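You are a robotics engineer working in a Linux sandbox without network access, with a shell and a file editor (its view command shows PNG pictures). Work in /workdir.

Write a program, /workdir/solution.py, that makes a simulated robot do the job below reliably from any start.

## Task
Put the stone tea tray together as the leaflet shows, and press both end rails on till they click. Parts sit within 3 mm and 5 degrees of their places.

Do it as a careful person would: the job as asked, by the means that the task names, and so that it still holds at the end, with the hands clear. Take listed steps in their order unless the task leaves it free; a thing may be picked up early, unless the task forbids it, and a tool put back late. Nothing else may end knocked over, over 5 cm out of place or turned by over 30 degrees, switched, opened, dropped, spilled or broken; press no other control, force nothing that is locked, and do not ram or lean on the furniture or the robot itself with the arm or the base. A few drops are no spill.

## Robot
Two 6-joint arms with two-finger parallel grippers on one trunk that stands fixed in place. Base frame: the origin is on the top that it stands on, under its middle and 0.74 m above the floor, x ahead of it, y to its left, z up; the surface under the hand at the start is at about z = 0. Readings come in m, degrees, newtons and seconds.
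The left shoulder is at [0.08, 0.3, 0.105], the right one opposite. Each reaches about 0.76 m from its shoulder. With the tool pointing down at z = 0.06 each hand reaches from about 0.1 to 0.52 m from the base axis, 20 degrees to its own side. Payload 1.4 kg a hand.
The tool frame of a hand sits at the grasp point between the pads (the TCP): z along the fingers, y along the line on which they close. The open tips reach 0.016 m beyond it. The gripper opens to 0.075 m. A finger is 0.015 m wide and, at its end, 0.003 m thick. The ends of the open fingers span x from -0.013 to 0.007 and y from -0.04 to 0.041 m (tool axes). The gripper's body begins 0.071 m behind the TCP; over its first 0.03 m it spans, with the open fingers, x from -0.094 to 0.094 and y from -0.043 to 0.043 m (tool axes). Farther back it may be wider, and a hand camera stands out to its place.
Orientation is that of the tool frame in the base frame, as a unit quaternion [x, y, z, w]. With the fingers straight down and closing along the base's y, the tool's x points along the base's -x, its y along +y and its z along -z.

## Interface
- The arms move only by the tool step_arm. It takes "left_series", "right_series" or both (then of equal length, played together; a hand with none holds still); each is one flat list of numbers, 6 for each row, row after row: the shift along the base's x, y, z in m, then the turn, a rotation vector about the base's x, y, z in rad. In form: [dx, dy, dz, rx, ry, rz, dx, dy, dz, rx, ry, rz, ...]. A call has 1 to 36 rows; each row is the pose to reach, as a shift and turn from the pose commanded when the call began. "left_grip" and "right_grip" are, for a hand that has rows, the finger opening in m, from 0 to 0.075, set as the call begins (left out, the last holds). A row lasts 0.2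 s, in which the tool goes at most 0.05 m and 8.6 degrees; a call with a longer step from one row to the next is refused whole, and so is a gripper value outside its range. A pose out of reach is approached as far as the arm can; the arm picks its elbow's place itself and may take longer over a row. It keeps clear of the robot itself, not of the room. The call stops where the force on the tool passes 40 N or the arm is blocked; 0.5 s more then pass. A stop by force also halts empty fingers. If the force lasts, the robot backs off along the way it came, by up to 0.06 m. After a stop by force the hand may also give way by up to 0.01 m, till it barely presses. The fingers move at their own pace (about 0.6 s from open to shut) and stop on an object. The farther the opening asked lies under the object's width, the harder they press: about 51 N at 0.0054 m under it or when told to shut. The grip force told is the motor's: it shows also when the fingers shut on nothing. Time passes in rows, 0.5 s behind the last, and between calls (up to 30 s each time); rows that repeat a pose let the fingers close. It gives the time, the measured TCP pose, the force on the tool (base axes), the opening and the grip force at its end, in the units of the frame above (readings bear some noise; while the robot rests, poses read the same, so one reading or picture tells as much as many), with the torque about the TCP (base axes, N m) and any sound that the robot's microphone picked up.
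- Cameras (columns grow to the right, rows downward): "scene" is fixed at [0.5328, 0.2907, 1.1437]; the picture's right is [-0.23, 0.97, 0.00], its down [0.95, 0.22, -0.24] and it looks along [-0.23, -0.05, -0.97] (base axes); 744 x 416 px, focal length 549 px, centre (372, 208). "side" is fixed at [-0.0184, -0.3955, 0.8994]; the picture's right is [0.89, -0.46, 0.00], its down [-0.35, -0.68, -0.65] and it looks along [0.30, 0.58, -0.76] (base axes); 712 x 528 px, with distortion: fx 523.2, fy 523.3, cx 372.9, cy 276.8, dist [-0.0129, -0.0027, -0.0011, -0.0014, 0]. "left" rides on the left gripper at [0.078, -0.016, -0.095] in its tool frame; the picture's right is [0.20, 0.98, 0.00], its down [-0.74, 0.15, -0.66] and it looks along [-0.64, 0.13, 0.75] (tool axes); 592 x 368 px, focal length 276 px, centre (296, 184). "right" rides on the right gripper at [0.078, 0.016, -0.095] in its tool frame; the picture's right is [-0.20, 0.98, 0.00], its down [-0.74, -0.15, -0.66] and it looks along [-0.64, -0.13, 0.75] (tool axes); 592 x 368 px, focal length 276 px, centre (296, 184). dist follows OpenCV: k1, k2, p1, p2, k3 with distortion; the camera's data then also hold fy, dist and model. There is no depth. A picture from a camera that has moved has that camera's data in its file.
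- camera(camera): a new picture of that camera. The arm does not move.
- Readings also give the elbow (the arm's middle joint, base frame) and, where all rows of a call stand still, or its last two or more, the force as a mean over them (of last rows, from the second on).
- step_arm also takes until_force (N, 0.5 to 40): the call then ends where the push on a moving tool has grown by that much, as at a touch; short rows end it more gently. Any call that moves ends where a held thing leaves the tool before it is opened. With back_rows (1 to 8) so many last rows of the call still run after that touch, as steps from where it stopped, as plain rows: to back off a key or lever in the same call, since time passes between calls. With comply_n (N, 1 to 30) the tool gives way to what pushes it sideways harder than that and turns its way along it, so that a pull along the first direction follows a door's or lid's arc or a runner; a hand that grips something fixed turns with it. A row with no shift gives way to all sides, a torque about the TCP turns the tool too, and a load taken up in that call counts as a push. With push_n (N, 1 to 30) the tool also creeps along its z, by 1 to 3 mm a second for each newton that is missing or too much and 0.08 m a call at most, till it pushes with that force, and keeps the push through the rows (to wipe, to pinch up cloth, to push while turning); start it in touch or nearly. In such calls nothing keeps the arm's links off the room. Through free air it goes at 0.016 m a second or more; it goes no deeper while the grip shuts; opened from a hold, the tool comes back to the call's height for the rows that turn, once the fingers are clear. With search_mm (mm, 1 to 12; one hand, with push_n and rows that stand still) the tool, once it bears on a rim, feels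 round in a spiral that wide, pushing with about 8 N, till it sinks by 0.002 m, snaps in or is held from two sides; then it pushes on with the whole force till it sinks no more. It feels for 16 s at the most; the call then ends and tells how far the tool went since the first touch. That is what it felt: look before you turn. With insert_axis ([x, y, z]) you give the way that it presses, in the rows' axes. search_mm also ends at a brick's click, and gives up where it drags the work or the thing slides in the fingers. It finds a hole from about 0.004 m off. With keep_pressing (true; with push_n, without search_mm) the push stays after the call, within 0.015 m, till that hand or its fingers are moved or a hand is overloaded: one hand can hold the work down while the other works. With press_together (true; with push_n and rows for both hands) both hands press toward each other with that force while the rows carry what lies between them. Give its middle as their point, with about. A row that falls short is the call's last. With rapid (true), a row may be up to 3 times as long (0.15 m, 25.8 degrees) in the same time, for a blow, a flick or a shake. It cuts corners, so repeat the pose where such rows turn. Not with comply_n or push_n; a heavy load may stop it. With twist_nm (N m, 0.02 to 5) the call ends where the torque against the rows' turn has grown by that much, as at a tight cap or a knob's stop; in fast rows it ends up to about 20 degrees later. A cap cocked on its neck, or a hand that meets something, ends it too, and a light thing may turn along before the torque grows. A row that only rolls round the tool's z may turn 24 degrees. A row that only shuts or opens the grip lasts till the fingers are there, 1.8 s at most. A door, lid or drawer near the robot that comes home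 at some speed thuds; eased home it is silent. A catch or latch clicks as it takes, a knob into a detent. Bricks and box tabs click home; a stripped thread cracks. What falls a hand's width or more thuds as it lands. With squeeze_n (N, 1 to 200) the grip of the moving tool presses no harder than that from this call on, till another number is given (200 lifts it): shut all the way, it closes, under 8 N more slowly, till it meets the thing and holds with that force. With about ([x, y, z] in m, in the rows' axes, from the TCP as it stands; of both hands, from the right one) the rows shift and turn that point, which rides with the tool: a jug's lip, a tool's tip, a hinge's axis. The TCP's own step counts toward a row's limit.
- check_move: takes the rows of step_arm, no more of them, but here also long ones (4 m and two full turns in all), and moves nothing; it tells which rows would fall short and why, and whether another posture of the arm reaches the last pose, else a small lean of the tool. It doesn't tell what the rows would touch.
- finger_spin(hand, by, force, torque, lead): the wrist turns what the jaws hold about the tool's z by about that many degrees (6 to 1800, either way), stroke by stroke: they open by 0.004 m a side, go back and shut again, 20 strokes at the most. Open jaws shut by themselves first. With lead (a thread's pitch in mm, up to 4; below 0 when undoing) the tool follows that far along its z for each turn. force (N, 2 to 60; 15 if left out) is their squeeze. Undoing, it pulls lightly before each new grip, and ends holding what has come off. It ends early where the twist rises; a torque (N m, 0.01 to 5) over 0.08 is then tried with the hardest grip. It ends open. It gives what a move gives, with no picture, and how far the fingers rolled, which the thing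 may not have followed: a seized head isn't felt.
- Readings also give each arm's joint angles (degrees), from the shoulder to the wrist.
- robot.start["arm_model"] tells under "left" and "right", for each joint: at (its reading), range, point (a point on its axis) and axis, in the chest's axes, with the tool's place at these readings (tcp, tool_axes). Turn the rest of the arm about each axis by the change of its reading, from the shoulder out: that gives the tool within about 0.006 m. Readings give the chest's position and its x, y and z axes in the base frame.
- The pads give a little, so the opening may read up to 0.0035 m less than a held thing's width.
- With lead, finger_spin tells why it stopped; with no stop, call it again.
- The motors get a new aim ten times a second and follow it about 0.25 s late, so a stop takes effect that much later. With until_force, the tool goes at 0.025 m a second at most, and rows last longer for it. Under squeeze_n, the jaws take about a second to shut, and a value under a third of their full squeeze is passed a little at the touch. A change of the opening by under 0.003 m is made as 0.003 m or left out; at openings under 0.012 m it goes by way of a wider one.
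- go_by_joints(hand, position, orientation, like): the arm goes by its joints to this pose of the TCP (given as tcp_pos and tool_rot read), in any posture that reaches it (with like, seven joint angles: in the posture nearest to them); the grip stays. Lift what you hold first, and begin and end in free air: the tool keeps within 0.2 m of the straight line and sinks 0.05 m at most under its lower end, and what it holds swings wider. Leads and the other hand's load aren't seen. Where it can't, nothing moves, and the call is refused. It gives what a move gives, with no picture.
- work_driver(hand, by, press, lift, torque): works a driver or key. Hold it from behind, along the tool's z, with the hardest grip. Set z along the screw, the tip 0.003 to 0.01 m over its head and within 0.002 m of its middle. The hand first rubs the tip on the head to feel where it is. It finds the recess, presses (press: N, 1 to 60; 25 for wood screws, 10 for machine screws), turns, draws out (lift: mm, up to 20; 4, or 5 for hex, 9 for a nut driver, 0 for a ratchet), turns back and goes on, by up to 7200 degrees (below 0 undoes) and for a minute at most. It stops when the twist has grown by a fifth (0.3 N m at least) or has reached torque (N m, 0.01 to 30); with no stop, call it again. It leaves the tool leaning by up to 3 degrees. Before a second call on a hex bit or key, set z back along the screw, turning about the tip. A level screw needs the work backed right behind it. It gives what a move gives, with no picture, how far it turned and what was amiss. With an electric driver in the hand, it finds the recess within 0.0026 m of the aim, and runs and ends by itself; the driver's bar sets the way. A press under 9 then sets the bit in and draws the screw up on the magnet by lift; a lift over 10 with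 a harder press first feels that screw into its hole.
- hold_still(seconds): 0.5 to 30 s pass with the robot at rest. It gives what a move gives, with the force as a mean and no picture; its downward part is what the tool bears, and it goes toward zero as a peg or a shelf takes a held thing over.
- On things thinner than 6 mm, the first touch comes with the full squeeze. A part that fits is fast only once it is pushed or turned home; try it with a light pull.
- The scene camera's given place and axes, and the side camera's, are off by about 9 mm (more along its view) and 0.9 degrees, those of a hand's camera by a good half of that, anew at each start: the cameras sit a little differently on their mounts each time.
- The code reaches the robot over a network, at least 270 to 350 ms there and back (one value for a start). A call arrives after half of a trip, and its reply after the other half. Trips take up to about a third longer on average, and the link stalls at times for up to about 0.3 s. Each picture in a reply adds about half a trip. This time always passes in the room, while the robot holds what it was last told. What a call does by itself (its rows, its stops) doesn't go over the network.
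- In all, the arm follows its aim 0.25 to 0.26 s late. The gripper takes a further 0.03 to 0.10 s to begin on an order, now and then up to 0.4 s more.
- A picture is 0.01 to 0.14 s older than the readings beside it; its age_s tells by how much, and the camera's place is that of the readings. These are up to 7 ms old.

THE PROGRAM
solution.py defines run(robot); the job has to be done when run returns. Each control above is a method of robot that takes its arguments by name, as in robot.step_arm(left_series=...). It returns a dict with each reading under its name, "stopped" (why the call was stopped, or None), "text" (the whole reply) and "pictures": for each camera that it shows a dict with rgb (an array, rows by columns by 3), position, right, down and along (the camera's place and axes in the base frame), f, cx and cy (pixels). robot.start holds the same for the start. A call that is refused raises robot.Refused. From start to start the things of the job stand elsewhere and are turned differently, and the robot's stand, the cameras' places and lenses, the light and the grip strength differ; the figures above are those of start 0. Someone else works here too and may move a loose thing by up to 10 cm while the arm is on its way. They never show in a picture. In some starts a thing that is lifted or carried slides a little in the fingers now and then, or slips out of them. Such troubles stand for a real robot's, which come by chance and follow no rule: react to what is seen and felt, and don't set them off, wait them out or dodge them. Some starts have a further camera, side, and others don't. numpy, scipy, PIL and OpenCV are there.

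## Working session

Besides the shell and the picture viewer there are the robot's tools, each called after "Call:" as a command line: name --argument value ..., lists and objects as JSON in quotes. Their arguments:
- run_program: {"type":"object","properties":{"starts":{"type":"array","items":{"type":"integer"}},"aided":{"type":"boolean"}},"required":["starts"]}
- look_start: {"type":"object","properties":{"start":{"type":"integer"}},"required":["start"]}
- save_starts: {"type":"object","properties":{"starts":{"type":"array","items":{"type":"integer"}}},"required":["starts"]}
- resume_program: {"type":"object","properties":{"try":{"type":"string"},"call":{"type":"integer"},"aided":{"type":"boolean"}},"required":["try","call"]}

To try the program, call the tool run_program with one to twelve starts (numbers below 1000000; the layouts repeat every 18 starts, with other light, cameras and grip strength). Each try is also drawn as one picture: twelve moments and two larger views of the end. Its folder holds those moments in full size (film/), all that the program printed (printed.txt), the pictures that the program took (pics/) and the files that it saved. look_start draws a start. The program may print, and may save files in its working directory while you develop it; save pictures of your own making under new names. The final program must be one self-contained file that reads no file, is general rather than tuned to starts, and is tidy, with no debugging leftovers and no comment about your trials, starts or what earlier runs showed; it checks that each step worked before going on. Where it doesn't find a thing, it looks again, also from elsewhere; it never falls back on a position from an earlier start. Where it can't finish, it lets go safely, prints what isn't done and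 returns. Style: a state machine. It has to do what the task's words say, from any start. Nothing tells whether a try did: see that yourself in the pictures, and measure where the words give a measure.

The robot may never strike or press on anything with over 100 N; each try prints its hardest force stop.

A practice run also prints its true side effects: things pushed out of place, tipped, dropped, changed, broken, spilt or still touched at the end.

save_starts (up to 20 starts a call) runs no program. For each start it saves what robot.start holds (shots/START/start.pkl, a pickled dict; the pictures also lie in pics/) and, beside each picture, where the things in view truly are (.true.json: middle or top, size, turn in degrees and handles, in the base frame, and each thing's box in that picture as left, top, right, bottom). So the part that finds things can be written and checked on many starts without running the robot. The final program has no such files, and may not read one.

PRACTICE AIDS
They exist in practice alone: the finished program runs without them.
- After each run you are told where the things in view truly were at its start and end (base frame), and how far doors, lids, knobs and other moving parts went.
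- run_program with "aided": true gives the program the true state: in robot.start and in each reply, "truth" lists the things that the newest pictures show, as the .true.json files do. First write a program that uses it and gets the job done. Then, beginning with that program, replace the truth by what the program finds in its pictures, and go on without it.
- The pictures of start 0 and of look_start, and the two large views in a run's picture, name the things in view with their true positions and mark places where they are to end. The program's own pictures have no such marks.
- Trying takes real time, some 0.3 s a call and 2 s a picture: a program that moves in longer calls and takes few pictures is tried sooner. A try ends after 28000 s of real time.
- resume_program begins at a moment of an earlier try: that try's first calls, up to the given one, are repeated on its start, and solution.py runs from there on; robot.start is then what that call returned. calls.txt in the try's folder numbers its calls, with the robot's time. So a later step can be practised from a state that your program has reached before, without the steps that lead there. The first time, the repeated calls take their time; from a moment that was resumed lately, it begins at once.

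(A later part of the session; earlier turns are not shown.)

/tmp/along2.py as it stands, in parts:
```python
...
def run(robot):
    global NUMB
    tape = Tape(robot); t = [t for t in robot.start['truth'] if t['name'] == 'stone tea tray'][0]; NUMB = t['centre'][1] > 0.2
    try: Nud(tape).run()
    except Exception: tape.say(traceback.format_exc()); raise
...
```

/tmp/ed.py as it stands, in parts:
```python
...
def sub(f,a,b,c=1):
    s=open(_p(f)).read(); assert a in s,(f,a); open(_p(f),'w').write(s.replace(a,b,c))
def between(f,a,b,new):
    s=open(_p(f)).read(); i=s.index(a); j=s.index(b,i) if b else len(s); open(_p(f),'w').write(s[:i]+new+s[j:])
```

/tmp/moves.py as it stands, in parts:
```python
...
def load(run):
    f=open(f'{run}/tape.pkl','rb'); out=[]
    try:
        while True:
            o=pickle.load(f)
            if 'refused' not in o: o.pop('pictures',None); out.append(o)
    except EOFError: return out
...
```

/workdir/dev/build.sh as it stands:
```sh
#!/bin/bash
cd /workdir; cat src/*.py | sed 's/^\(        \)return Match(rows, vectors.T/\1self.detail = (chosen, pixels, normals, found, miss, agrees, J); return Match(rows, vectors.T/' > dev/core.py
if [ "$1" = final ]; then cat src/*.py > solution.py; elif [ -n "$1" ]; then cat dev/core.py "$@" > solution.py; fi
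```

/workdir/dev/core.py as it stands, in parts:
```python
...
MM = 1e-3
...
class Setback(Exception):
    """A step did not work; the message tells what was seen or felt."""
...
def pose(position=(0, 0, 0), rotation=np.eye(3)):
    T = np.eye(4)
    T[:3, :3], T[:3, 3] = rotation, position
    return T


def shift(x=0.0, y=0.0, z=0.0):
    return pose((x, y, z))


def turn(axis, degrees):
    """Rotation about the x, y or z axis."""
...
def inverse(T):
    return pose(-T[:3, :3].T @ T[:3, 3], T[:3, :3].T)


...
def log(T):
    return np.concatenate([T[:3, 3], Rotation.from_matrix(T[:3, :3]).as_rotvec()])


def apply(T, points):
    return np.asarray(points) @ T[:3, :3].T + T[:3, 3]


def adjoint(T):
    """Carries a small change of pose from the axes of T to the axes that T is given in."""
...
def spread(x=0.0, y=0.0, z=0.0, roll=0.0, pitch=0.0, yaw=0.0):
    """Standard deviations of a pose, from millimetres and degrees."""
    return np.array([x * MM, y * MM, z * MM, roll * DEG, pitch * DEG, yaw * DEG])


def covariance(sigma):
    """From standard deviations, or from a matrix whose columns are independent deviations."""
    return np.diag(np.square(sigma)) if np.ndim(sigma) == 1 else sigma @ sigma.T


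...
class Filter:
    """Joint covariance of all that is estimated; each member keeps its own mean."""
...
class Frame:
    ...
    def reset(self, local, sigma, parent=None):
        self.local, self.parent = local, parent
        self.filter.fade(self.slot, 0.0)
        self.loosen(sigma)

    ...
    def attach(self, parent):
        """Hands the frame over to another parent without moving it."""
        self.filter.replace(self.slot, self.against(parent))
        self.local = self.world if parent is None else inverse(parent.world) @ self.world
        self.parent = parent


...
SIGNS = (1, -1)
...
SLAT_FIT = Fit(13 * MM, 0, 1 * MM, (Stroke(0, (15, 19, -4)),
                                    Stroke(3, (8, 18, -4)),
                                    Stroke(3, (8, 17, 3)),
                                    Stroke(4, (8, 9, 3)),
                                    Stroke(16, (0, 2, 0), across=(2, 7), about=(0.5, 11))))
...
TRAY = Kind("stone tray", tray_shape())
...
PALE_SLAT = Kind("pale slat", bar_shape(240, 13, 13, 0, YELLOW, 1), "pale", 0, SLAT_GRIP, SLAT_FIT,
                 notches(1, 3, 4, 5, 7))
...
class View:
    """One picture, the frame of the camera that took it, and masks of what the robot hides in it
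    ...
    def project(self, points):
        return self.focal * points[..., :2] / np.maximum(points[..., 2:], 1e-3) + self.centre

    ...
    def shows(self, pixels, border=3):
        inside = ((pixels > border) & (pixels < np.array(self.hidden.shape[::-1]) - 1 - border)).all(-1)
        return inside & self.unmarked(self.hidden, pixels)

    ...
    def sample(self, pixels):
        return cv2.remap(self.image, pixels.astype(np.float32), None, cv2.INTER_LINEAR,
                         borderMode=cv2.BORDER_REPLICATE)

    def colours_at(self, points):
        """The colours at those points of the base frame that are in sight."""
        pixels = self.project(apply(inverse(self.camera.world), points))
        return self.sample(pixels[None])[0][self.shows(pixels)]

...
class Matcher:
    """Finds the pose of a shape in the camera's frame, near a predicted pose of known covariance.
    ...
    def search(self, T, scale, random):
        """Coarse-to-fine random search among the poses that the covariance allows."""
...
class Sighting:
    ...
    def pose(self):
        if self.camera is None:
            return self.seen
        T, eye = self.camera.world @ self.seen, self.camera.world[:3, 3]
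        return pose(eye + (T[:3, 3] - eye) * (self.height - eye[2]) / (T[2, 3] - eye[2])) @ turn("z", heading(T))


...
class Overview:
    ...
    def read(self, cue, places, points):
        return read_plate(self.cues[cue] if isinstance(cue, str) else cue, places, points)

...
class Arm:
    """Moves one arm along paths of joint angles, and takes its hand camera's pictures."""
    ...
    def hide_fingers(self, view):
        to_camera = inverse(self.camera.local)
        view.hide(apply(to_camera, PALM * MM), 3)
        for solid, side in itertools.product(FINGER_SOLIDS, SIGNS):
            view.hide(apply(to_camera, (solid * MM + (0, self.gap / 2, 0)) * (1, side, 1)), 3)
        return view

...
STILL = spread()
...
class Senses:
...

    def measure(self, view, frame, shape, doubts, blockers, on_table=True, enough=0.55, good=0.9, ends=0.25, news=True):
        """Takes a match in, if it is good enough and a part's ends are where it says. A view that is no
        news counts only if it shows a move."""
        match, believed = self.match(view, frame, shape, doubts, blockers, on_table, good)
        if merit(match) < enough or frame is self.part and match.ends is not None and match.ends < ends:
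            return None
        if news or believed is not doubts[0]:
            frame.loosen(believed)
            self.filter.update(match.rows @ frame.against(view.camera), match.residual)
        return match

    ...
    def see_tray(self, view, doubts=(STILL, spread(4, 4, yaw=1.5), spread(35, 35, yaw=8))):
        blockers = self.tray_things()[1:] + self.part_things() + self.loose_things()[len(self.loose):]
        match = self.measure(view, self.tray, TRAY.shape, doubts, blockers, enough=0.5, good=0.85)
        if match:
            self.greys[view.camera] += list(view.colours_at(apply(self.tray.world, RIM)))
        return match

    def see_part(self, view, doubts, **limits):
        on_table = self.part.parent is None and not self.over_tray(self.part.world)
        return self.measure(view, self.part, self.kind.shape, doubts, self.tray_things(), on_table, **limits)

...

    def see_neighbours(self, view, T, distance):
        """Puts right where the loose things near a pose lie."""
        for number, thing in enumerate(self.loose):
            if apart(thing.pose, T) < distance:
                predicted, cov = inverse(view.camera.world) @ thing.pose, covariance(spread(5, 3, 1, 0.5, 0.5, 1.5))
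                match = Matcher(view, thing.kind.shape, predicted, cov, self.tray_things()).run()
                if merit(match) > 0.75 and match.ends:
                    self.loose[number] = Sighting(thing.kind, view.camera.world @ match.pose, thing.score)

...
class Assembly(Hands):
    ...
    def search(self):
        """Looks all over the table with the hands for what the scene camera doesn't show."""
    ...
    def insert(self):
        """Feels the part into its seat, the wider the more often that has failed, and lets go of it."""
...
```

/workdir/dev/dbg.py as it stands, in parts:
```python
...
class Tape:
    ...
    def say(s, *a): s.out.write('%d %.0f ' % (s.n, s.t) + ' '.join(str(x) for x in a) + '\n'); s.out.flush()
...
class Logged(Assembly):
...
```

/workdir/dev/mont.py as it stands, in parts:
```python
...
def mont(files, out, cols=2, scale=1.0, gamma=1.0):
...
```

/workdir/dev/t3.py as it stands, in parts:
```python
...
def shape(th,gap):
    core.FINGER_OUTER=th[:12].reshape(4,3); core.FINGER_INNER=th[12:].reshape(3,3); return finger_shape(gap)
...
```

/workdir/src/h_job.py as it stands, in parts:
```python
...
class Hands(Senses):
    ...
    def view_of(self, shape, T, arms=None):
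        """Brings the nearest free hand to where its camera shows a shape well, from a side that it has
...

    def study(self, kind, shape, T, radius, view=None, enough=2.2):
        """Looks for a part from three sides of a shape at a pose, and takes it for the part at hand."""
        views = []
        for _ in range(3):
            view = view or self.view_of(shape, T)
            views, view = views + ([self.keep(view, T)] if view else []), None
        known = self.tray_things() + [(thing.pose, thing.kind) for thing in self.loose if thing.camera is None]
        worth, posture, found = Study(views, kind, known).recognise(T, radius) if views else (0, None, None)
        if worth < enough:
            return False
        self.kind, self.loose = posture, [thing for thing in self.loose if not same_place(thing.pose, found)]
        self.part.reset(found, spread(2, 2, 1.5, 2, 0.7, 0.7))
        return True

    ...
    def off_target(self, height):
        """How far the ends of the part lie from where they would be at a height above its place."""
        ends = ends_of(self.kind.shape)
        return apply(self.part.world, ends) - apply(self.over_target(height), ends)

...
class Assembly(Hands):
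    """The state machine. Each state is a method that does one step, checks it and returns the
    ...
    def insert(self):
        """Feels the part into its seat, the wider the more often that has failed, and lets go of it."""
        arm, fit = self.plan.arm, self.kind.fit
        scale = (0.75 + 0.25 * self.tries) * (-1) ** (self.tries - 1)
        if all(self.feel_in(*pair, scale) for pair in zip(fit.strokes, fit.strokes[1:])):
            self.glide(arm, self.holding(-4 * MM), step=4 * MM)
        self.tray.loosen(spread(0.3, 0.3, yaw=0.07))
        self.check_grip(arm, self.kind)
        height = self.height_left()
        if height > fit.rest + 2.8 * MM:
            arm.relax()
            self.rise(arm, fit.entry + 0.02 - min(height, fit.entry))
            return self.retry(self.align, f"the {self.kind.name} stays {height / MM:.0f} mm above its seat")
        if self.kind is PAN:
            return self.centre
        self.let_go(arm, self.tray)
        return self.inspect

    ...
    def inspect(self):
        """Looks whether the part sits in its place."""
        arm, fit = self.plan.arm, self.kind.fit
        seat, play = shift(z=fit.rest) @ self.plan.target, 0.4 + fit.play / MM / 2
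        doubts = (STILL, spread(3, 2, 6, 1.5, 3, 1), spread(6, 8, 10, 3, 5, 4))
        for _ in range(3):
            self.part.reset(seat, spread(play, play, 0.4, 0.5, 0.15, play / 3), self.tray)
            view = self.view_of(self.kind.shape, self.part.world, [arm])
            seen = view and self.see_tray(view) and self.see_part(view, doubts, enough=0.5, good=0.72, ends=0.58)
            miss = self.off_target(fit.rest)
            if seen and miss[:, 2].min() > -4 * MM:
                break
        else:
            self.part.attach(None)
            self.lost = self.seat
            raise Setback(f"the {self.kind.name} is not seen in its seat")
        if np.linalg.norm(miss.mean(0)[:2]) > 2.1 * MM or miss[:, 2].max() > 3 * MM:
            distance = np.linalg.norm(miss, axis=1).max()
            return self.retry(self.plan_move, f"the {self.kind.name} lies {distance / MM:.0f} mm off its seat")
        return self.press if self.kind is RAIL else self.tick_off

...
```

View /workdir/viz/a.png

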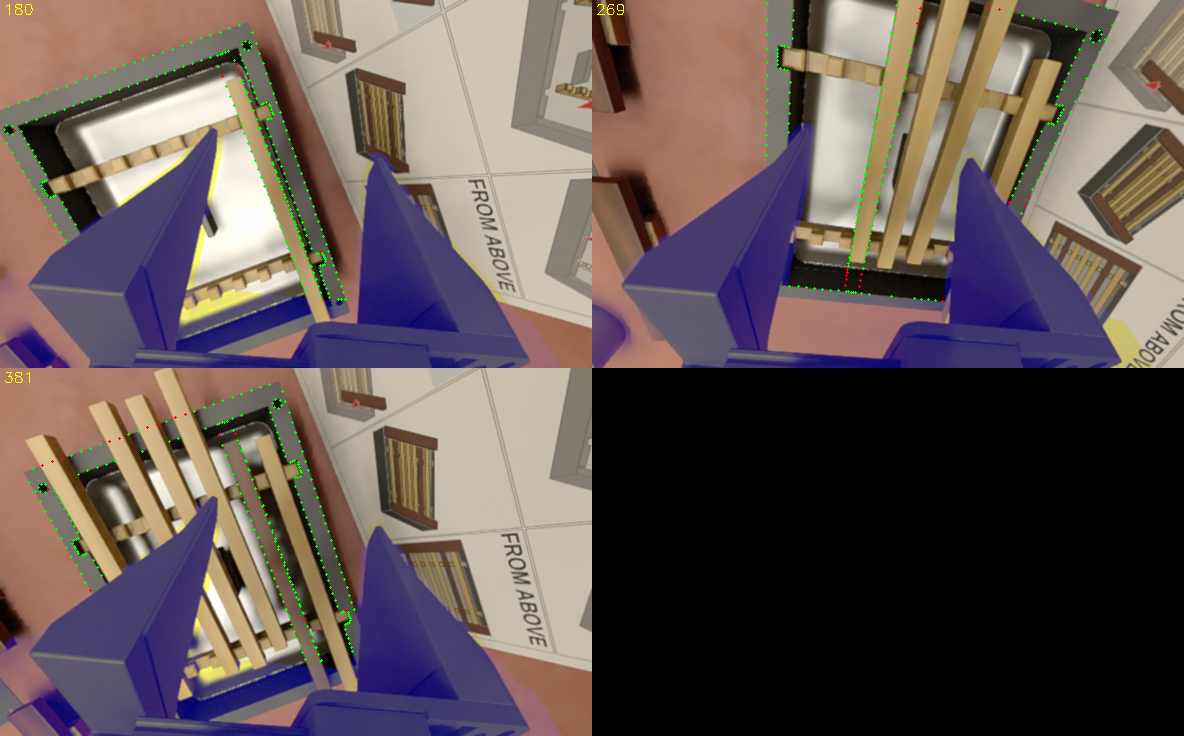

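```bash
cd /workdir && cat > /tmp/col.py <<'E'
import sys,glob,re,os,pickle
exec(open('/workdir/dev/core.py').read())
def tape(run):
    f=open(f'/workdir/runs/{run}/tape.pkl','rb')
    while True:
        try: yield pickle.load(f)
        except EOFError: return
def true_pose(t): return shift(t['centre'][0], t['centre'][1], t['foot_top_z'][1]) @ turn('z', t['yaw'])
out=[]
for p in sys.argv[2:]:
  for d in sorted(glob.glob(f'/workdir/runs/{p}*')):
    run=os.path.basename(d)
    if not os.path.exists(d+'/tape.pkl'): continue
    L=open(d+'/log.txt').read().split('\n'); want={}; state=None; hand=None
    for l in L:
        w=l.split()
        if len(w)==3 and w[2].isupper(): state=w[2]
        if state=='INSPECT' and re.search('slat (OK|FAIL)',l): want[int(w[0])]=(w[2],'TILT' in l)
    n=-1; prev={}; last=None
    for o in tape(run):
        if 'refused' in o: continue
        n+=1
        if o.get('truth'):
            for t in o['truth']:
                if t['name']=='stone tea tray': tray=t
        if n in want:
            pic=list(o['pictures'].values())[0]; pic['rgb']=cv2.imdecode(pic['rgb'],1)
            out.append(dict(run=run,n=n,kind=want[n][0],bad=want[n][1],pic=pic,tray=tray,truth=o['truth'],call=o['call'],o={k:v for k,v in o.items() if k not in('pictures','truth','text')}))
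pickle.dump(out,open(sys.argv[1],'wb')); print(len(out),sum(x['bad'] for x in out))
E
ls runs/033_start100 runs/038* | head -30; df -h /workdir | tail -1; sed -n 1,182p src/e_arm.py
```

```text
runs/033_start100:
calls.txt
film
film.png
log.txt
pics
printed.txt
solution.py
study_83.pkl
tape.pkl

runs/038_start124:
calls.txt
film
film.png
log.txt
pics
printed.txt
solution.py
study_119.pkl
tape.pkl

runs/038_start125:
calls.txt
film
film.png
log.txt
pics
printed.txt
solution.py
/dev/vda        252G   12G   70G  15% /


# ---------------------------------------------------------------- moving an arm

class Arm:
    """Moves one arm along paths of joint angles, and takes its hand camera's pictures."""
    FRICTION = np.array([0.22, 0.6, 0.4, 0.2, 0.38, 0.2])
    SAG = np.array([0, 0.12, 0, 0, 0, 0])
    WIDE_OPEN = 0.075

    def __init__(self, robot, estimate, hand):
        self.robot, self.hand, self.base = robot, hand, arm_base(hand)
        self.reply = robot.start
        self.tool = Tool(estimate, hand, self.joints())
        self.camera = Frame(estimate, camera_mount(hand), spread(3, 3, 6, 0.35, 0.35, 0.35), self.tool)
        self.aim, self.aim_known, self.clicked = self.tool.q, False, False

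    @property
    def gap(self):
        return self.reply[self.hand + "_finger_gap"]

    def joints(self):
        """The joint readings, with their rounding evened out by the reading of the TCP."""
        side, read = SIDE[self.hand], self.reply[self.hand + "_joint angles"]
        q = np.array([-side * read[0], read[1], read[3], read[4], side * (read[5] - 90), side * read[6]], float)
        frames = links(self.base, q)
        J = np.cross(frames[range(6), :3, JOINT_AXES], frames[6, :3, 3] - frames[:6, :3, 3]).T * DEG
        miss = self.reply[self.hand + "_tcp_pos"] - frames[6, :3, 3]
        return q + np.linalg.solve(J.T @ J + np.eye(6) / 600 ** 2, J.T @ miss)

    def note(self, reply, path):
        """Takes in a reply, and works out from the commanded path where the backlash lies."""
        q, slack = self.tool.q, self.tool.slack
        self.reply = reply
        self.clicked |= any(sound in str(reply.get("heard")) for sound in ("click", "snap"))
        for aim in path:
            dragged = np.clip(q, aim + self.SAG - self.FRICTION, aim + self.SAG + self.FRICTION)
            q, slack = dragged, np.clip(slack + (dragged - q) / 0.14, -1, 1)
        reached = self.joints()
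        self.tool.moved_to(reached, slack if np.abs(path[-1] - path[0]).max() > 3 else None)
        self.aim = path[-1]
        if reply["stopped"] or any("out of reach" in key for key in reply):
            self.aim, self.aim_known = reached, False

    def series(self, path):
        """The rows that lead through a path, counted from the commanded pose, also past half a turn."""
        start, rows = links(self.base, self.aim)[6], [np.zeros(6)]
        for T in (links(self.base, q)[6] for q in path):
            short = log(T @ inverse(start))[3:]
            ways = short, short * (1 - 2 * np.pi / max(np.linalg.norm(short), 1e-9))
            rows.append([*(T - start)[:3, 3], *min(ways, key=lambda way: np.linalg.norm(way - rows[-1][3:]))])
        return {self.hand + "_series": np.ravel(rows[1:]).tolist()}

    def clears_itself(self, q):
        """Asks the robot whether the arm has room for a pose near its shoulder, and a little more."""
        if np.linalg.norm((links(self.base, q)[6] - self.base)[:2, 3]) > 0.21:
            return True
        path = np.linspace(self.aim, q + (0, -1, 1, 0, 0, 0), 9)[1:]
        return "body" not in self.robot.check_move(**self.series(path))["text"]

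    def play(self, path, **options):
        """Commands one row for each set of joint angles; gives the reason of a stop, if any."""
        path = [q for a, b in zip([self.aim, *path], path) for q in steps(self.base, a, b, 0.044)]
        for first in range(0, len(path), 36):
            part = path[first:first + 36]
            reply = self.robot.step_arm(**self.series(part), **options)
            self.note(reply, [self.aim, *part])
            if reply["stopped"]:
                return reply["stopped"]
        return None

    def follow(self, path, **options):
        stopped = self.play(path, **options)
        if stopped:
            raise Setback(f"the {self.hand} arm was stopped: {stopped}")

    def drag(self, start, goal):
        """The extra command that overcomes the friction of the joints that have to move."""
        return np.sign(goal - start) * self.FRICTION * (np.abs(goal - start) > 0.08)

    def landing(self, goal, drag):
        return [goal - self.SAG + share * drag for share in (1, 1, 0.5, 0)]

    def glide(self, goal, step=6 * MM, **options):
        """A short, exact move."""
        start = self.tool.q
        drag = self.drag(start, goal)
        goal = np.where(drag == 0, start, goal - self.tool.errors[2] * (np.sign(drag) - self.tool.slack))
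        self.follow([*(steps(self.base, start, goal, step) - self.SAG + drag), *self.landing(goal, drag)], **options)

    def trace(self, goals):
        """Follows a fine path that turns often, making up for friction and backlash at each turn."""
        ways = np.diff([self.tool.q, *goals], axis=0).clip(-0.05, 0.05) / 0.05
        path = goals - self.SAG + ways * self.FRICTION - self.tool.errors[2] * (ways - self.tool.slack)
        self.follow([*path, goals[-1] - self.SAG])

    def insist(self, goal):
        """A slow move against a resistance: the command leads by as much as the joints lag."""
        lead = np.zeros(6)
        for aim in [*steps(self.base, self.tool.q, goal, 8 * MM), *[goal] * 8]:
            command = (aim + lead).clip(JOINT_MIN, JOINT_MAX)
            self.follow([*steps(self.base, self.aim, command, 8 * MM), command])
            lead += 0.7 * (aim - self.tool.q)
            if stride(self.base, self.tool.q, goal, 6 * MM) < 1:
                return

    def press(self, forces):
        """Presses straight down, harder and harder, till a click is heard."""
        start, lead = self.tool.q, bracing(self.tool.frames)
        for force in forces:
            command = (start + force * lead + self.drag(start, start + lead)).clip(JOINT_MIN, JOINT_MAX)
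            if self.clicked or self.play([*steps(self.base, self.aim, command, 6 * MM), command]):
                return

    def travel(self, corners, **options):
        """A long move through free air, by way of the given joint angles."""
        fine = densify([self.aim + self.SAG, *corners], 2.0)
        way = np.cumsum([0] + [stride(self.base, a, b, 0.03) + 1e-6 for a, b in zip(fine, fine[1:])])
        count = int(way[-1]) + 4
        speed = np.minimum(np.minimum(np.arange(count) + 1, count - np.arange(count)), 3)
        marks = np.cumsum(speed) / speed.sum() * way[-1]
        path = np.column_stack([np.interp(marks, way, column) for column in fine.T]) - self.SAG
        self.follow([*path, *self.landing(fine[-1], self.drag(fine[max(-4, -len(fine))], fine[-1]))], **options)
        if not self.aim_known:
            self.fix_aim()

    def fix_aim(self):
        """Sets the commanded pose outright, since rows only count from it."""
        T = links(self.base, self.aim)[6]
        try:
            reply = self.robot.go_by_joints(hand=self.hand, position=T[:3, 3].tolist(),
                                            orientation=Rotation.from_matrix(T[:3, :3]).as_quat().tolist())
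        except self.robot.Refused:
            return
        self.aim_known = True
        self.note(reply, [self.aim])

    def relax(self):
        """Takes away what the arm presses with."""
        self.follow([*steps(self.base, self.aim, self.tool.q - self.SAG, 0.012)])

    def opening(self, gap):
        return {self.hand + "_grip": float(min(gap, self.WIDE_OPEN))}

    def grip(self, gap):
        self.play([self.aim], **self.opening(gap))

    def look(self):
        return View(self.robot.camera(camera=self.hand)["pictures"][self.hand], self.camera)

    def hide_fingers(self, view):
        to_camera = inverse(self.camera.local)
        view.hide(apply(to_camera, PALM * MM), 3)
        for solid, side in itertools.product(FINGER_SOLIDS, SIGNS):
            view.hide(apply(to_camera, (solid * MM + (0, self.gap / 2, 0)) * (1, side, 1)), 3)
        return view

    def hide_from(self, view):
        """Masks this arm in the picture of a fixed camera."""
        to_camera, cube = inverse(view.camera.world), np.array(list(itertools.product(SIGNS, repeat=3)))
        joints = [self.base[:3, 3] * (1, 1, 0), *self.tool.frames[1:5, :3, 3]]
        for a, b, radius in zip(joints, joints[1:], (0.03, 0.035, 0.045, 0.04)):
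            view.hide(apply(to_camera, np.vstack([a + radius * cube, b + radius * cube])), 2)
        for box in (((-0.09, 0.015), (-0.065, 0.065), (-0.17, 0.016)), ((0, 0.11), (-0.035, 0.035), (-0.13, -0.08))):
            view.hide(apply(to_camera @ self.tool.world, list(itertools.product(*box))), 2)


def stride(base, start, goal, step):
    """How many rows of this length a move between two sets of joint angles takes."""
    change = log(inverse(links(base, start)[6]) @ links(base, goal)[6])
    return max(np.linalg.norm(change[:3]), np.linalg.norm(change[3:]) * 0.31, np.abs(goal - start).max() * 0.004) / step


def steps(base, start, goal, step):
    return np.linspace(start, goal, 2 + int(stride(base, start, goal, step)))[1:]


def densify(corners, step):
    path = [corners[0]]
    for a, b in zip(corners, corners[1:]):
        path += list(np.linspace(a, b, 2 + int(np.abs(b - a).max() / step))[1:])
```

```bash
cd /workdir && (python3 /tmp/col.py /tmp/colA.pkl 033 038 043 & python3 /tmp/col.py /tmp/colB.pkl 036 042 044; wait) && cat > /tmp/col2.py <<'E'
import sys,pickle
exec(open('/workdir/dev/core.py').read())
def true_pose(t): return shift(t['centre'][0], t['centre'][1], t['foot_top_z'][1]) @ turn('z', t['yaw'])
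class R: pass
res=[]
for x in pickle.load(open(sys.argv[1],'rb')):
    hand=x['call'][1]['camera']; r=R(); r.start=x['o']; arm=Arm(r,Filter(),hand)
    view=View(x['pic'],arm.camera); arm.hide_fingers(view)
    tray=true_pose(x['tray'])@shift(z=-0.054); pred=inverse(arm.camera.world)@tray
    J=adjoint(inverse(tray)@arm.camera.world)
    cov=J@covariance(spread(5,5,5,2.5,2.5,2.5))@J.T+covariance(spread(3,3,3,.5,.5,.5))
    sl=[t for t in x['truth'] if 'slat' in t['name'] and np.abs((inverse(tray)@true_pose(t))[:2,3]).max()<0.1]
    bl=[(true_pose(t)@shift(z=-0.013),PALE_SLAT) for t in sl]
    m=Matcher(view,TRAY.shape,pred,cov,bl).run()
    if not m or m.quality<0.75: continue
    for t in sl:
        rel=inverse(tray)@true_pose(t); k=round(rel[1,3]/0.025)
        T=m.pose@shift(0,k*0.025,0.054); xs=np.arange(-130,131,1.)
        pts=np.stack([np.column_stack([xs*MM,0*xs+y*MM,0*xs]) for y in (-2.5,0,2.5)])
        px=view.project(apply(T,pts.reshape(-1,3))).reshape(3,-1,2)
        res.append(dict(run=x['run'],n=x['n'],kind=t['name'][:4],bad=t['tilt']>0,shift=rel[0,3]*1e3,k=k,col=view.sample(px),shows=view.shows(px),px=px,q=m.quality,now=x['kind']==t['name'][:4]))
pickle.dump(res,open(sys.argv[1]+'2','wb')); print(len(res),sum(r['bad'] for r in res))
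E
(python3 /tmp/col2.py /tmp/colA.pkl & python3 /tmp/col2.py /tmp/colB.pkl; wait) 2>&1 | tail
```

```text
163 25
199 11
  File "<string>", line 984, in __init__
  File "<string>", line 994, in joints
KeyError: 'left_joint angles'
Traceback (most recent call last):
  File "/tmp/col2.py", line 7, in <module>
    hand=x['call'][1]['camera']; r=R(); r.start=x['o']; arm=Arm(r,Filter(),hand)
                                                            ~~~^^^^^^^^^^^^^^^^^
  File "<string>", line 984, in __init__
  File "<string>", line 994, in joints
KeyError: 'left_joint angles'
```

```bash
cd /workdir && sed -i "s/        n+=1/        n+=1; prev.update({k:v for k,v in o.items() if k.startswith(('left_','right_'))})/; s/o={k:v for k,v in o.items() if k not in('pictures','truth','text')}/o=dict(prev)/" /tmp/col.py && (python3 /tmp/col.py /tmp/colA.pkl 033 038 043 && python3 /tmp/col2.py /tmp/colA.pkl &  python3 /tmp/col.py /tmp/colB.pkl 036 042 044 && python3 /tmp/col2.py /tmp/colB.pkl; wait) 2>&1 | tail
```

```text
163 25
199 11
634 68
785 36
```

```bash
cd /workdir && cat > /tmp/col3.py <<'E'
import pickle,numpy as np,cv2
R=sum((pickle.load(open(f'/tmp/col{c}.pkl2','rb')) for c in 'AB'),[])
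xs=np.arange(-130,131)
def stat(r):
    c=np.log(r['col'].mean(0)+8); sh=r['shows'].all(0); out=[]
    for s in (1,-1):
        e=sh&(xs*s>=108)&(xs*s<=115); m=sh&(np.abs(xs)<100)
        if e.sum()<3 or m.sum()<20: out.append(np.nan); continue
        ref=np.median(c[m],0); d=np.median(c[e],0)-ref
        near=sh&(xs*s>=40)&(xs*s<=75)
        d2=np.median(c[e],0)-(np.median(c[near],0) if near.sum()>5 else ref)
        out.append((d2.mean(),(d2[0]-d2[2]),np.linalg.norm(d2)))
    return out
for kind in ('pale','dark'):
  for bad in (False,True):
    S=[(stat(r),r) for r in R if r['kind']==kind and r['bad']==bad and r['now']]
    both=sum(all(not np.isscalar(e) for e in s) for s,_ in S); none=sum(all(np.isscalar(e) for e in s) for s,_ in S)
    print(kind,'bad' if bad else 'good',len(S),'both',both,'none',none)
    if not bad:
        a=np.array([e for s,_ in S for e in s if not np.isscalar(e)])
        for i,nm in enumerate(('lum','tint','norm')): print('  ',nm,np.percentile(a[:,i],[0,.5,2,50,98,99.5,100]).round(2))
    else:
        for s,r in S[:40]: print('  ',r['run'],r['n'],'%.0f'%r['shift'],[None if np.isscalar(e) else np.round(e,2).tolist() for e in s])
E
python3 /tmp/col3.py
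```

```text
pale good 705 both 410 none 70
   lum [-0.68 -0.11 -0.01  0.14  0.37  0.45  1.38]
   tint [-0.27 -0.21 -0.18 -0.06  0.04  0.07  0.35]
   norm [0.   0.01 0.03 0.25 0.66 0.82 2.4 ]
pale bad 56 both 44 none 5
   043_start18 199 39 [[0.10999999940395355, -0.009999999776482582, 0.18000000715255737], [-0.9700000286102295, -0.27000001072883606, 1.7000000476837158]]
   043_start18 229 39 [[0.03999999910593033, 0.019999999552965164, 0.07000000029802322], [-0.9599999785423279, -0.30000001192092896, 1.6799999475479126]]
   043_start18 229 31 [[0.09000000357627869, -0.019999999552965164, 0.15000000596046448], [-0.9599999785423279, -0.3100000023841858, 1.6799999475479126]]
   043_start18 274 38 [[-0.10000000149011612, 0.05000000074505806, 0.18000000715255737], [-1.1200000047683716, -0.30000001192092896, 1.9500000476837158]]
   043_start18 274 30 [[0.03999999910593033, 0.009999999776482582, 0.07000000029802322], [-0.8999999761581421, -0.28999999165534973, 1.5700000524520874]]
   043_start18 274 27 [[0.12999999523162842, -0.019999999552965164, 0.2199999988079071], [-1.0499999523162842, -0.28999999165534973, 1.8300000429153442]]
   043_start7 243 -41 [[-1.8600000143051147, -0.44999998807907104, 3.240000009536743], [0.1899999976158142, -0.05999999865889549, 0.3400000035762787]]
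   043_start7 273 -41 [[-1.8899999856948853, -0.46000000834465027, 3.299999952316284], [0.25, -0.10999999940395355, 0.4399999976158142]]
   043_start7 273 -33 [[-1.8799999952316284, -0.4699999988079071, 3.2799999713897705], [0.11999999731779099, -0.05000000074505806, 0.20999999344348907]]
   043_start7 308 -41 [[-2.200000047683716, -0.5799999833106995, 3.8299999237060547], [0.1899999976158142, -0.1599999964237213, 0.3499999940395355]]
   043_start7 308 -33 [[-2.200000047683716, -0.5799999833106995, 3.8299999237060547], [0.12999999523162842, -0.10999999940395355, 0.23999999463558197]]
   043_start7 361 -41 [[-1.4800000190734863, -0.6499999761581421, 2.619999885559082], [-0.20999999344348907, 0.07000000029802322, 0.36000001430511475]]
   043_start7 361 -33 [[-2.109999895095825, -0.5299999713897705, 3.6700000762939453], [0.14000000059604645, -0.10000000149011612, 0.25]]
   042_start130 528 -75 [[-1.0, -0.23999999463558197, 1.7400000095367432], [0.23999999463558197, -0.10999999940395355, 0.4300000071525574]]
   044_start18 152 -21 [[-2.390000104904175, -0.6600000262260437, 4.170000076293945], [0.27000001072883606, -0.18000000715255737, 0.47999998927116394]]
   044_start18 154 -21 [[-2.259999990463257, -0.6100000143051147, 3.940000057220459], [-0.20000000298023224, 0.11999999731779099, 0.36000001430511475]]
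   044_start18 156 -21 [[-2.119999885559082, -0.5199999809265137, 3.680000066757202], [-0.11999999731779099, 0.009999999776482582, 0.20000000298023224]]
   044_start18 215 38 [[0.10000000149011612, -0.009999999776482582, 0.17000000178813934], [-1.0, -0.25, 1.7400000095367432]]
   044_start18 217 38 [[-0.1599999964237213, 0.05000000074505806, 0.28999999165534973], [-0.10000000149011612, -0.6700000166893005, 0.5199999809265137]]
   044_start18 219 38 [[-0.11999999731779099, 0.03999999910593033, 0.20999999344348907], [-2.0199999809265137, -0.5, 3.5199999809265137]]
   044_start18 287 31 [[0.10000000149011612, -0.029999999329447746, 0.17000000178813934], [-1.2799999713897705, -0.18000000715255737, 2.2200000286102295]]
   044_start18 297 31 [[-0.1599999964237213, 0.07999999821186066, 0.2800000011920929], [-1.9900000095367432, -0.44999998807907104, 3.4700000286102295]]
   044_start18 299 31 [[-0.029999999329447746, 0.03999999910593033, 0.05999999865889549], [-2.009999990463257, -0.5400000214576721, 3.5]]
   044_start18 301 31 [[0.07999999821186066, -0.10000000149011612, 0.1599999964237213], None]
   044_start18 366 27 [[0.12999999523162842, -0.009999999776482582, 0.23000000417232513], [-1.2999999523162842, -0.2199999988079071, 2.259999990463257]]
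   044_start18 376 27 [[-0.07999999821186066, -0.009999999776482582, 0.14000000059604645], [-2.049999952316284, -0.5400000214576721, 3.569999933242798]]
   044_start18 378 27 [[-0.019999999552965164, 0.029999999329447746, 0.03999999910593033], [-2.0299999713897705, -0.5699999928474426, 3.5399999618530273]]
   044_start18 380 27 [[0.10999999940395355, -0.07999999821186066, 0.20000000298023224], None]
   044_start18 465 -27 [[-2.369999885559082, -0.8100000023841858, 4.139999866485596], [0.2199999988079071, -0.14000000059604645, 0.4000000059604645]]
   044_start18 467 -27 [[-2.2799999713897705, -0.7099999785423279, 3.9800000190734863], [-0.18000000715255737, 0.11999999731779099, 0.3199999928474426]]
   044_start18 469 -27 [[-2.200000047683716, -0.7599999904632568, 3.859999895095825], [-0.33000001311302185, 0.18000000715255737, 0.5799999833106995]]
   044_start7 180 18 [None, [-1.0499999523162842, -0.4000000059604645, 1.840000033378601]]
   044_start7 205 -42 [[-1.850000023841858, -0.44999998807907104, 3.2300000190734863], [0.20000000298023224, -0.07000000029802322, 0.3400000035762787]]
   044_start7 205 18 [[0.019999999552965164, -0.03999999910593033, 0.03999999910593033], [-1.1399999856948853, -0.7300000190734863, 2.049999952316284]]
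   044_start7 207 -42 [[-2.1600000858306885, -0.5299999713897705, 3.759999990463257], [0.07999999821186066, 0.0, 0.15000000596046448]]
   044_start7 207 18 [None, None]
   044_start7 233 -41 [[-1.909999966621399, -0.47999998927116394, 3.3299999237060547], [0.18000000715255737, -0.07000000029802322, 0.3100000023841858]]
   044_start7 233 18 [[-0.009999999776482582, -0.029999999329447746, 0.029999999329447746], [-1.659999966621399, -0.8100000023841858, 2.930000066757202]]
   044_start7 233 -32 [[-1.899999976158142, -0.4699999988079071, 3.299999952316284], [0.1599999964237213, -0.05999999865889549, 0.2800000011920929]]
   044_start7 235 -41 [[-1.9600000381469727, -0.6899999976158142, 3.440000057220459], None]
dark good 134 both 94 none 11
   lum [-0.3  -0.29 -0.16  0.14  0.47  0.53  0.56]
   tint [-0.42 -0.4  -0.34 -0.05  0.16  0.24  0.25]
   norm [0.03 0.03 0.05 0.29 0.84 0.95 0.96]
dark bad 19 both 14 none 1
   043_start18 397 -16 [[-1.7599999904632568, -0.6700000166893005, 3.0899999141693115], [0.44999998807907104, -0.27000001072883606, 0.800000011920929]]
   043_start18 474 -16 [None, [-0.5600000023841858, 0.029999999329447746, 0.9599999785423279]]
   043_start7 429 13 [[0.1899999976158142, -0.07999999821186066, 0.33000001311302185], [-1.1200000047683716, -0.1899999976158142, 1.9500000476837158]]
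   043_start7 472 13 [[-0.12999999523162842, -0.0, 0.23000000417232513], [0.9599999785423279, -1.0700000524520874, 1.8200000524520874]]
   043_start7 472 41 [[0.07999999821186066, 0.009999999776482582, 0.14000000059604645], [0.4399999976158142, -0.3700000047683716, 0.8100000023841858]]
   043_start7 478 13 [[-0.23000000417232513, 0.4300000071525574, 0.5], None]
   043_start7 478 41 [[0.12999999523162842, -0.1899999976158142, 0.25999999046325684], [-1.4500000476837158, -0.6200000047683716, 2.549999952316284]]
   043_start7 488 13 [[-0.05000000074505806, 0.029999999329447746, 0.07999999821186066], None]
   043_start7 488 41 [[0.3400000035762787, -0.20000000298023224, 0.6100000143051147], [-1.3700000047683716, -0.49000000953674316, 2.390000104904175]]
   044_start18 533 -16 [[-1.7000000476837158, -0.6200000047683716, 2.990000009536743], [0.4000000059604645, -0.23999999463558197, 0.7200000286102295]]
   044_start18 535 -16 [[-1.4299999475479126, -0.7300000190734863, 2.5199999809265137], [-0.30000001192092896, 0.10000000149011612, 0.5299999713897705]]
   044_start18 537 -16 [[-1.4299999475479126, -0.550000011920929, 2.509999990463257], [-0.25999999046325684, 0.029999999329447746, 0.44999998807907104]]
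   044_start18 599 -43 [[-1.4800000190734863, -0.6600000262260437, 2.609999895095825], [0.4699999988079071, -0.2800000011920929, 0.8299999833106995]]
   044_start18 601 -43 [[-1.309999942779541, -0.8199999928474426, 2.3399999141693115], [-0.17000000178813934, -0.07000000029802322, 0.3100000023841858]]
   044_start7 381 13 [None, [-1.149999976158142, -0.14000000059604645, 2.0]]
   044_start7 446 13 [[-0.07999999821186066, -0.009999999776482582, 0.15000000596046448], [1.0399999618530273, -1.0700000524520874, 1.9500000476837158]]
   044_start7 446 -49 [[-1.2899999618530273, -0.5799999833106995, 2.259999990463257], [0.11999999731779099, -0.029999999329447746, 0.20000000298023224]]
   044_start7 448 13 [None, None]
   044_start7 448 -49 [[-1.7100000381469727, -0.4399999976158142, 2.9700000286102295], [0.019999999552965164, 0.009999999776482582, 0.03999999910593033]]
```

```bash
cd /workdir && cat > /tmp/col4.py <<'E'
import pickle,numpy as np,cv2
R=sum((pickle.load(open(f'/tmp/col{c}.pkl2','rb')) for c in 'AB'),[])
xs=np.arange(-130,131)
def stat(r,lo,hi,off=8):
    c=np.log(r['col'][1]+off); sh=r['shows'][1]; out=[]
    for s in (1,-1):
        e=sh&(xs*s>=109)&(xs*s<=115); m=sh&(xs*s>=lo)&(xs*s<=hi)
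        out.append(np.nan if e.sum()<3 or m.sum()<10 else np.linalg.norm(np.median(c[e],0)-np.median(c[m],0)))
    return out
for lo,hi in ((-90,90),(-20,70),(20,70)):
  print(lo,hi)
  for kind in ('pale','dark'):
    g=[(v,r['run'],r['n'],r['k']) for r in R if r['kind']==kind and not r['bad'] for v in stat(r,lo,hi) if v==v]
    b=[stat(r,lo,hi)[int(r['shift']>0)] for r in R if r['kind']==kind and r['bad']]
    b=np.array([v for v in b if v==v]); g.sort()
    print('  ',kind,len(g),np.percentile([x[0] for x in g],[50,95,99,99.8]).round(2),[('%.2f'%x[0],*x[1:]) for x in g[-5:]],'bad',len(b),np.sort(b)[:8].round(2))
E
python3 /tmp/col4.py
```

```text
-90 90
   pale 1746 [0.31 0.73 0.93 1.85] [('1.73', '033_start107', 404, 0), ('1.97', '038_start134', 309, 0), ('2.34', '036_start117', 347, -3), ('2.50', '038_start134', 396, -1), ('2.87', '033_start102', 236, -3)] bad 67 [0.54 0.57 0.63 1.39 1.42 1.51 1.54 1.59]
   dark 217 [0.4  1.09 1.39 1.45] [('1.33', '036_start114', 371, 2), ('1.35', '042_start148', 776, 2), ('1.40', '036_start114', 347, -2), ('1.42', '036_start112', 424, 2), ('1.48', '038_start132', 358, -2)] bad 15 [0.82 1.76 1.8  1.82 1.86 1.95 2.11 2.24]
-20 70
   pale 1698 [0.36 0.81 1.08 2.36] [('2.30', '038_start124', 299, 0), ('2.39', '038_start124', 372, 1), ('2.42', '038_start124', 215, 3), ('2.51', '038_start134', 396, -1), ('2.68', '038_start124', 299, 1)] bad 65 [0.53 0.56 0.59 1.33 1.36 1.47 1.48 1.56]
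   dark 195 [0.42 1.2  1.48 1.52] [('1.39', '042_start148', 776, 2), ('1.45', '036_start112', 424, 2), ('1.47', '036_start114', 371, 2), ('1.52', '038_start132', 358, -2), ('1.52', '036_start114', 347, -2)] bad 15 [0.85 1.72 1.78 1.86 2.14 2.14 2.24 2.27]
20 70
   pale 1689 [0.31 0.7  0.93 1.86] [('1.59', '033_start107', 404, 0), ('2.01', '038_start134', 309, 0), ('2.02', '036_start117', 347, -3), ('2.54', '038_start134', 396, -1), ('2.68', '038_start124', 299, 1)] bad 65 [0.53 0.56 0.61 1.35 1.44 1.5  1.52 1.56]
   dark 195 [0.37 1.02 1.16 1.4 ] [('1.10', '042_start112', 622, 2), ('1.12', '033_start104', 467, -2), ('1.15', '036_start112', 424, 2), ('1.39', '036_start114', 371, 2), ('1.41', '036_start114', 347, -2)] bad 15 [0.86 1.86 1.88 1.9  2.14 2.22 2.25 2.29]
```

```bash
cd /workdir && cat > /tmp/col5.py <<'E'
import pickle,numpy as np,cv2
R=sum((pickle.load(open(f'/tmp/col{c}.pkl2','rb')) for c in 'AB'),[])
xs=np.arange(-130,131)
def stat(r,lo,w,top,wt):
    c=np.log(r['col'][1]+8); sh=r['shows'][1]; out=[]
    c=c-wt*c.mean(1,keepdims=True)
    for s in (1,-1):
        e=sh&(xs*s>=lo)&(xs*s<=top); 
        if not sh[(xs*s>=top-5)&(xs*s<=top)].all() or e.sum()<25: out.append(np.nan); continue
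        v=c[e]; out.append(np.linalg.norm(v[w:]-v[:-w],axis=1).max())
    return out
for lo,w,top,wt in ((40,6,114,0),(40,6,114,0.5),(40,8,114,0.5),(40,6,114,0.7),(40,6,112,0.6),(0,6,114,0.6)):
  print(lo,w,top,wt)
  for kind in ('pale','dark'):
    g=[(v,r['run'],r['n'],r['k']) for r in R if r['kind']==kind and not r['bad'] for v in stat(r,lo,w,top,wt) if v==v]
    b=[stat(r,lo,w,top,wt)[int(r['shift']>0)] for r in R if r['kind']==kind and r['bad']]
    b=np.array([v for v in b if v==v]); g.sort()
    print('  ',kind,len(g),np.percentile([x[0] for x in g],[50,95,98,99,99.8]).round(2),'bad',len(b),np.sort(b)[:8].round(2))
E
python3 /tmp/col5.py
```

```text
40 6 114 0
   pale 1663 [0.1  0.32 1.84 2.17 2.95] bad 64 [1.16 1.67 1.91 1.94 1.95 2.07 2.08 2.2 ]
   dark 202 [0.18 0.4  0.45 0.46 0.7 ] bad 15 [1.91 2.22 2.31 2.33 2.35 2.38 2.51 2.52]
40 6 114 0.5
   pale 1663 [0.06 0.18 0.95 1.1  1.5 ] bad 64 [0.73 0.86 0.98 0.98 1.   1.04 1.06 1.11]
   dark 202 [0.1  0.22 0.25 0.27 0.37] bad 15 [0.97 1.15 1.17 1.18 1.19 1.2  1.3  1.33]
40 8 114 0.5
   pale 1663 [0.06 0.21 0.97 1.16 1.56] bad 64 [0.77 0.92 0.95 0.98 1.03 1.06 1.13 1.15]
   dark 202 [0.12 0.26 0.29 0.3  0.39] bad 15 [0.9  0.98 0.99 1.16 1.16 1.17 1.3  1.31]
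40 6 114 0.7
   pale 1663 [0.04 0.13 0.64 0.69 0.93] bad 64 [0.55 0.61 0.63 0.65 0.67 0.67 0.7  0.72]
   dark 202 [0.08 0.16 0.19 0.21 0.25] bad 15 [0.6  0.69 0.71 0.71 0.74 0.81 0.85 0.9 ]
40 6 112 0.6
   pale 1692 [0.05 0.15 0.77 0.89 1.21] bad 64 [0.69 0.7  0.79 0.8  0.83 0.83 0.85 0.89]
   dark 199 [0.09 0.19 0.22 0.24 0.25] bad 15 [0.78 0.8  0.83 0.92 0.94 0.94 0.97 1.07]
0 6 114 0.6
   pale 1663 [0.06 0.74 0.89 1.   1.25] bad 64 [0.69 0.7  0.8  0.83 0.83 0.86 0.86 0.89]
   dark 202 [0.12 0.27 0.33 0.34 0.48] bad 15 [0.78 0.92 0.94 0.94 0.97 0.99 1.07 1.11]
```

```bash
cd /workdir && cat >> /tmp/col5.py <<'E'
import sys; sys.path.insert(0,'/workdir/dev'); from mont import mont
P={(x['run'],x['n']):x['pic']['rgb'] for c in 'AB' for x in pickle.load(open(f'/tmp/col{c}.pkl','rb'))}
o=[r for r in R if r['kind']=='pale' and not r['bad'] and np.nanmax(stat(r,40,6,114,0)+[0])>0.9]; print(len(o),len({r['run'] for r in o}))
ims=[]
for r in o[::max(1,len(o)//6)][:6]:
    im=(255*(P[r['run'],r['n']][...,::-1]/255.)**.65).astype('u1').copy()
    for p,s in zip(r['px'][1][16:-16:3],r['shows'][1][16:-16:3]): cv2.circle(im,tuple(p.round().astype(int).tolist()),1,(0,255,0) if s else (0,0,255),-1)
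    cv2.putText(im,f"{r['run']} {r['n']}",(3,14),0,.5,(0,255,255),1); ims.append(im)
mont(ims,'/workdir/viz/a.png',3)
E
python3 /tmp/col5.py | tail -1
```

```text
51 21
```

View /workdir/viz/a.png

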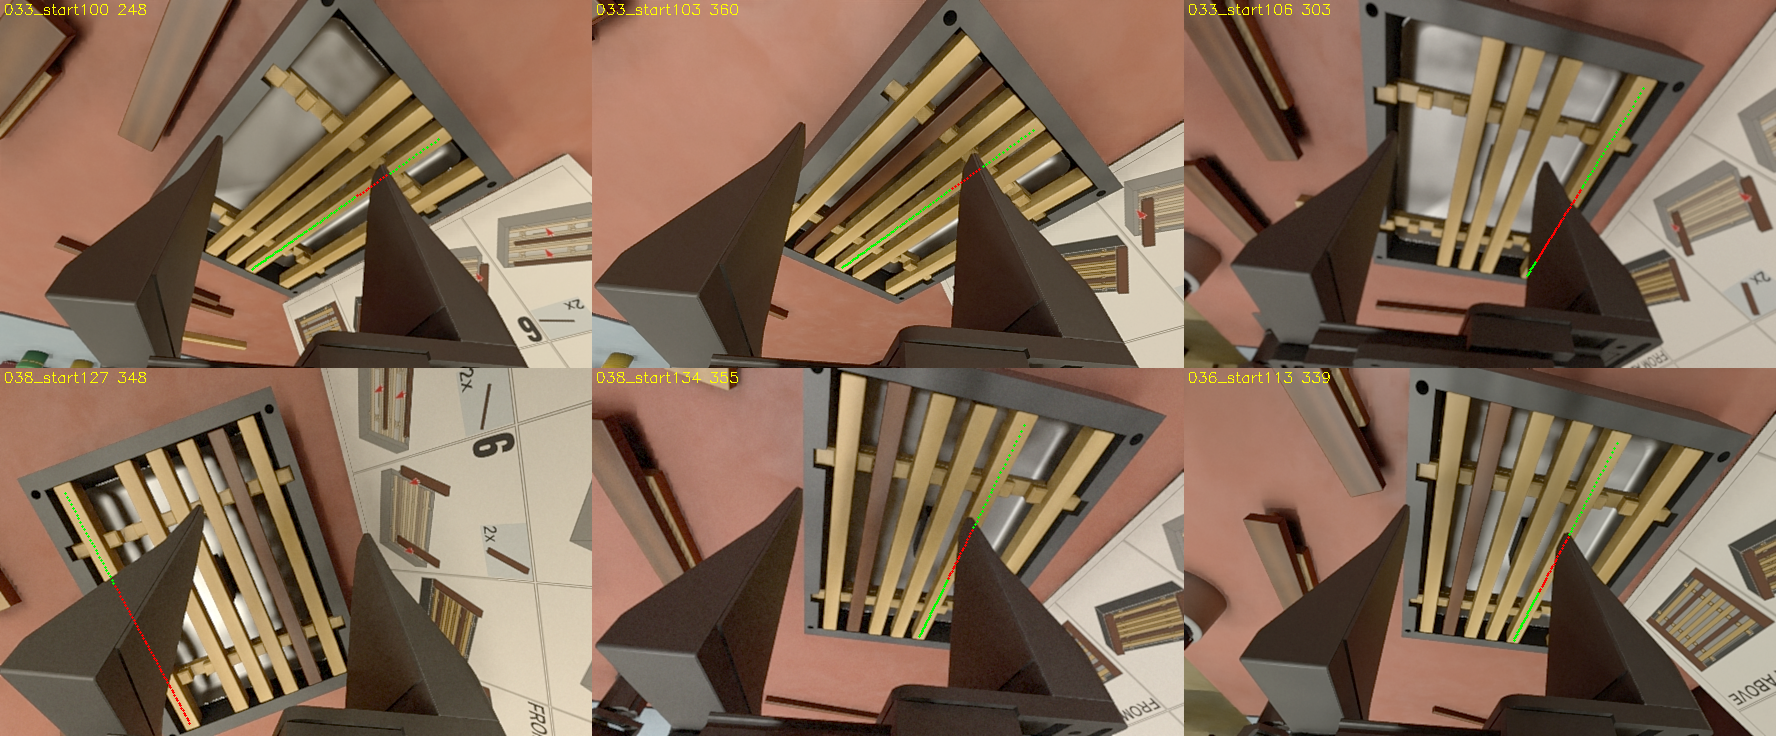

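```bash
cd /workdir && cat > /tmp/e2.py <<'E'
exec(open('/tmp/ed.py').read())
sub('g_senses','good=0.9, ends=0.25, news=True','good=0.9, news=True')
sub('g_senses','match.ends < ends','match.ends < 0.25')
sub('g_senses','''    def see_neighbours(''','''    def falls_short(self, views):
        """Whether the top of a slat breaks off before one of its ends; it takes views till both are seen whole."""
        stretch, whole = np.arange(60, 115, 2) * MM, {}
        for view in views:
            for side in SIGNS:
                top = apply(self.part.world, [(side * x, 0, self.kind.shape.high[2]) for x in stretch])
                colours = np.log(view.colours_at(top) + 8)
                if len(colours) == len(top) and not whole.get(side):
                    whole[side] = np.linalg.norm(colours[3:] - colours[:-3], axis=1).max() < 0.9
            if sum(whole.values()) == len(SIGNS):
                break
        return not all(whole.values())

    def see_neighbours(''')
sub('h_job','''    def study(self, kind''','''    def close_views(self, arm):
        """Up to three views of the part at hand on the tray, each taken when it is asked for."""
        for _ in range(3):
            view = self.view_of(self.kind.shape, self.part.world, [arm])
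            if view and self.see_tray(view):
                yield view

    def study(self, kind''')
between('h_job','''        arm, fit = self.plan.arm, self.kind.fit
        seat, play''','''        if np.linalg.norm(miss.mean(0)[:2]) > 2.1''','''        fit, views = self.kind.fit, self.close_views(self.plan.arm)
        play = 0.4 + fit.play / MM / 2
        self.part.reset(shift(z=fit.rest) @ self.plan.target, spread(play, play, 0.4, 0.5, 0.15, play / 3), self.tray)
        doubts = (STILL, spread(3, 2, 6, 1.5, 3, 1), spread(6, 8, 10, 3, 5, 4))
        view = next((view for view in views if self.see_part(view, doubts, enough=0.5, good=0.72)), None)
        miss = self.off_target(fit.rest)
        seen = view and miss[:, 2].min() > -4 * MM
        if not seen or fit is SLAT_FIT and self.falls_short(itertools.chain([view], views)):
            self.part.attach(None)
            self.lost = self.seat
            raise Setback(f"the {self.kind.name} is not seen in its seat")
''')
E
python3 /tmp/e2.py; sed -n '/def inspect/,/def press/p' src/h_job.py; cat >> dev/dbg.py <<'E'
def _falls_short(s, views):
    def counted():
        for v in views: s.robot.say('   end view'); yield v
    r = Assembly.falls_short(s, counted()); s.robot.say('   falls_short', r); return r
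Logged.falls_short = _falls_short
E
sed -i "s/NUMB = t\['centre'\]\[1\] > 0.2/NUMB = True/" /tmp/along2.py; dev/build.sh dev/dbg.py /tmp/along2.py
```

```text
    def inspect(self):
        """Looks whether the part sits in its place."""
        fit, views = self.kind.fit, self.close_views(self.plan.arm)
        play = 0.4 + fit.play / MM / 2
        self.part.reset(shift(z=fit.rest) @ self.plan.target, spread(play, play, 0.4, 0.5, 0.15, play / 3), self.tray)
        doubts = (STILL, spread(3, 2, 6, 1.5, 3, 1), spread(6, 8, 10, 3, 5, 4))
        view = next((view for view in views if self.see_part(view, doubts, enough=0.5, good=0.72)), None)
        miss = self.off_target(fit.rest)
        seen = view and miss[:, 2].min() > -4 * MM
        if not seen or fit is SLAT_FIT and self.falls_short(itertools.chain([view], views)):
            self.part.attach(None)
            self.lost = self.seat
            raise Setback(f"the {self.kind.name} is not seen in its seat")
        if np.linalg.norm(miss.mean(0)[:2]) > 2.1 * MM or miss[:, 2].max() > 3 * MM:
            distance = np.linalg.norm(miss, axis=1).max()
            return self.retry(self.plan_move, f"the {self.kind.name} lies {distance / MM:.0f} mm off its seat")
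        return self.press if self.kind is RAIL else self.tick_off

    def press(self):
```

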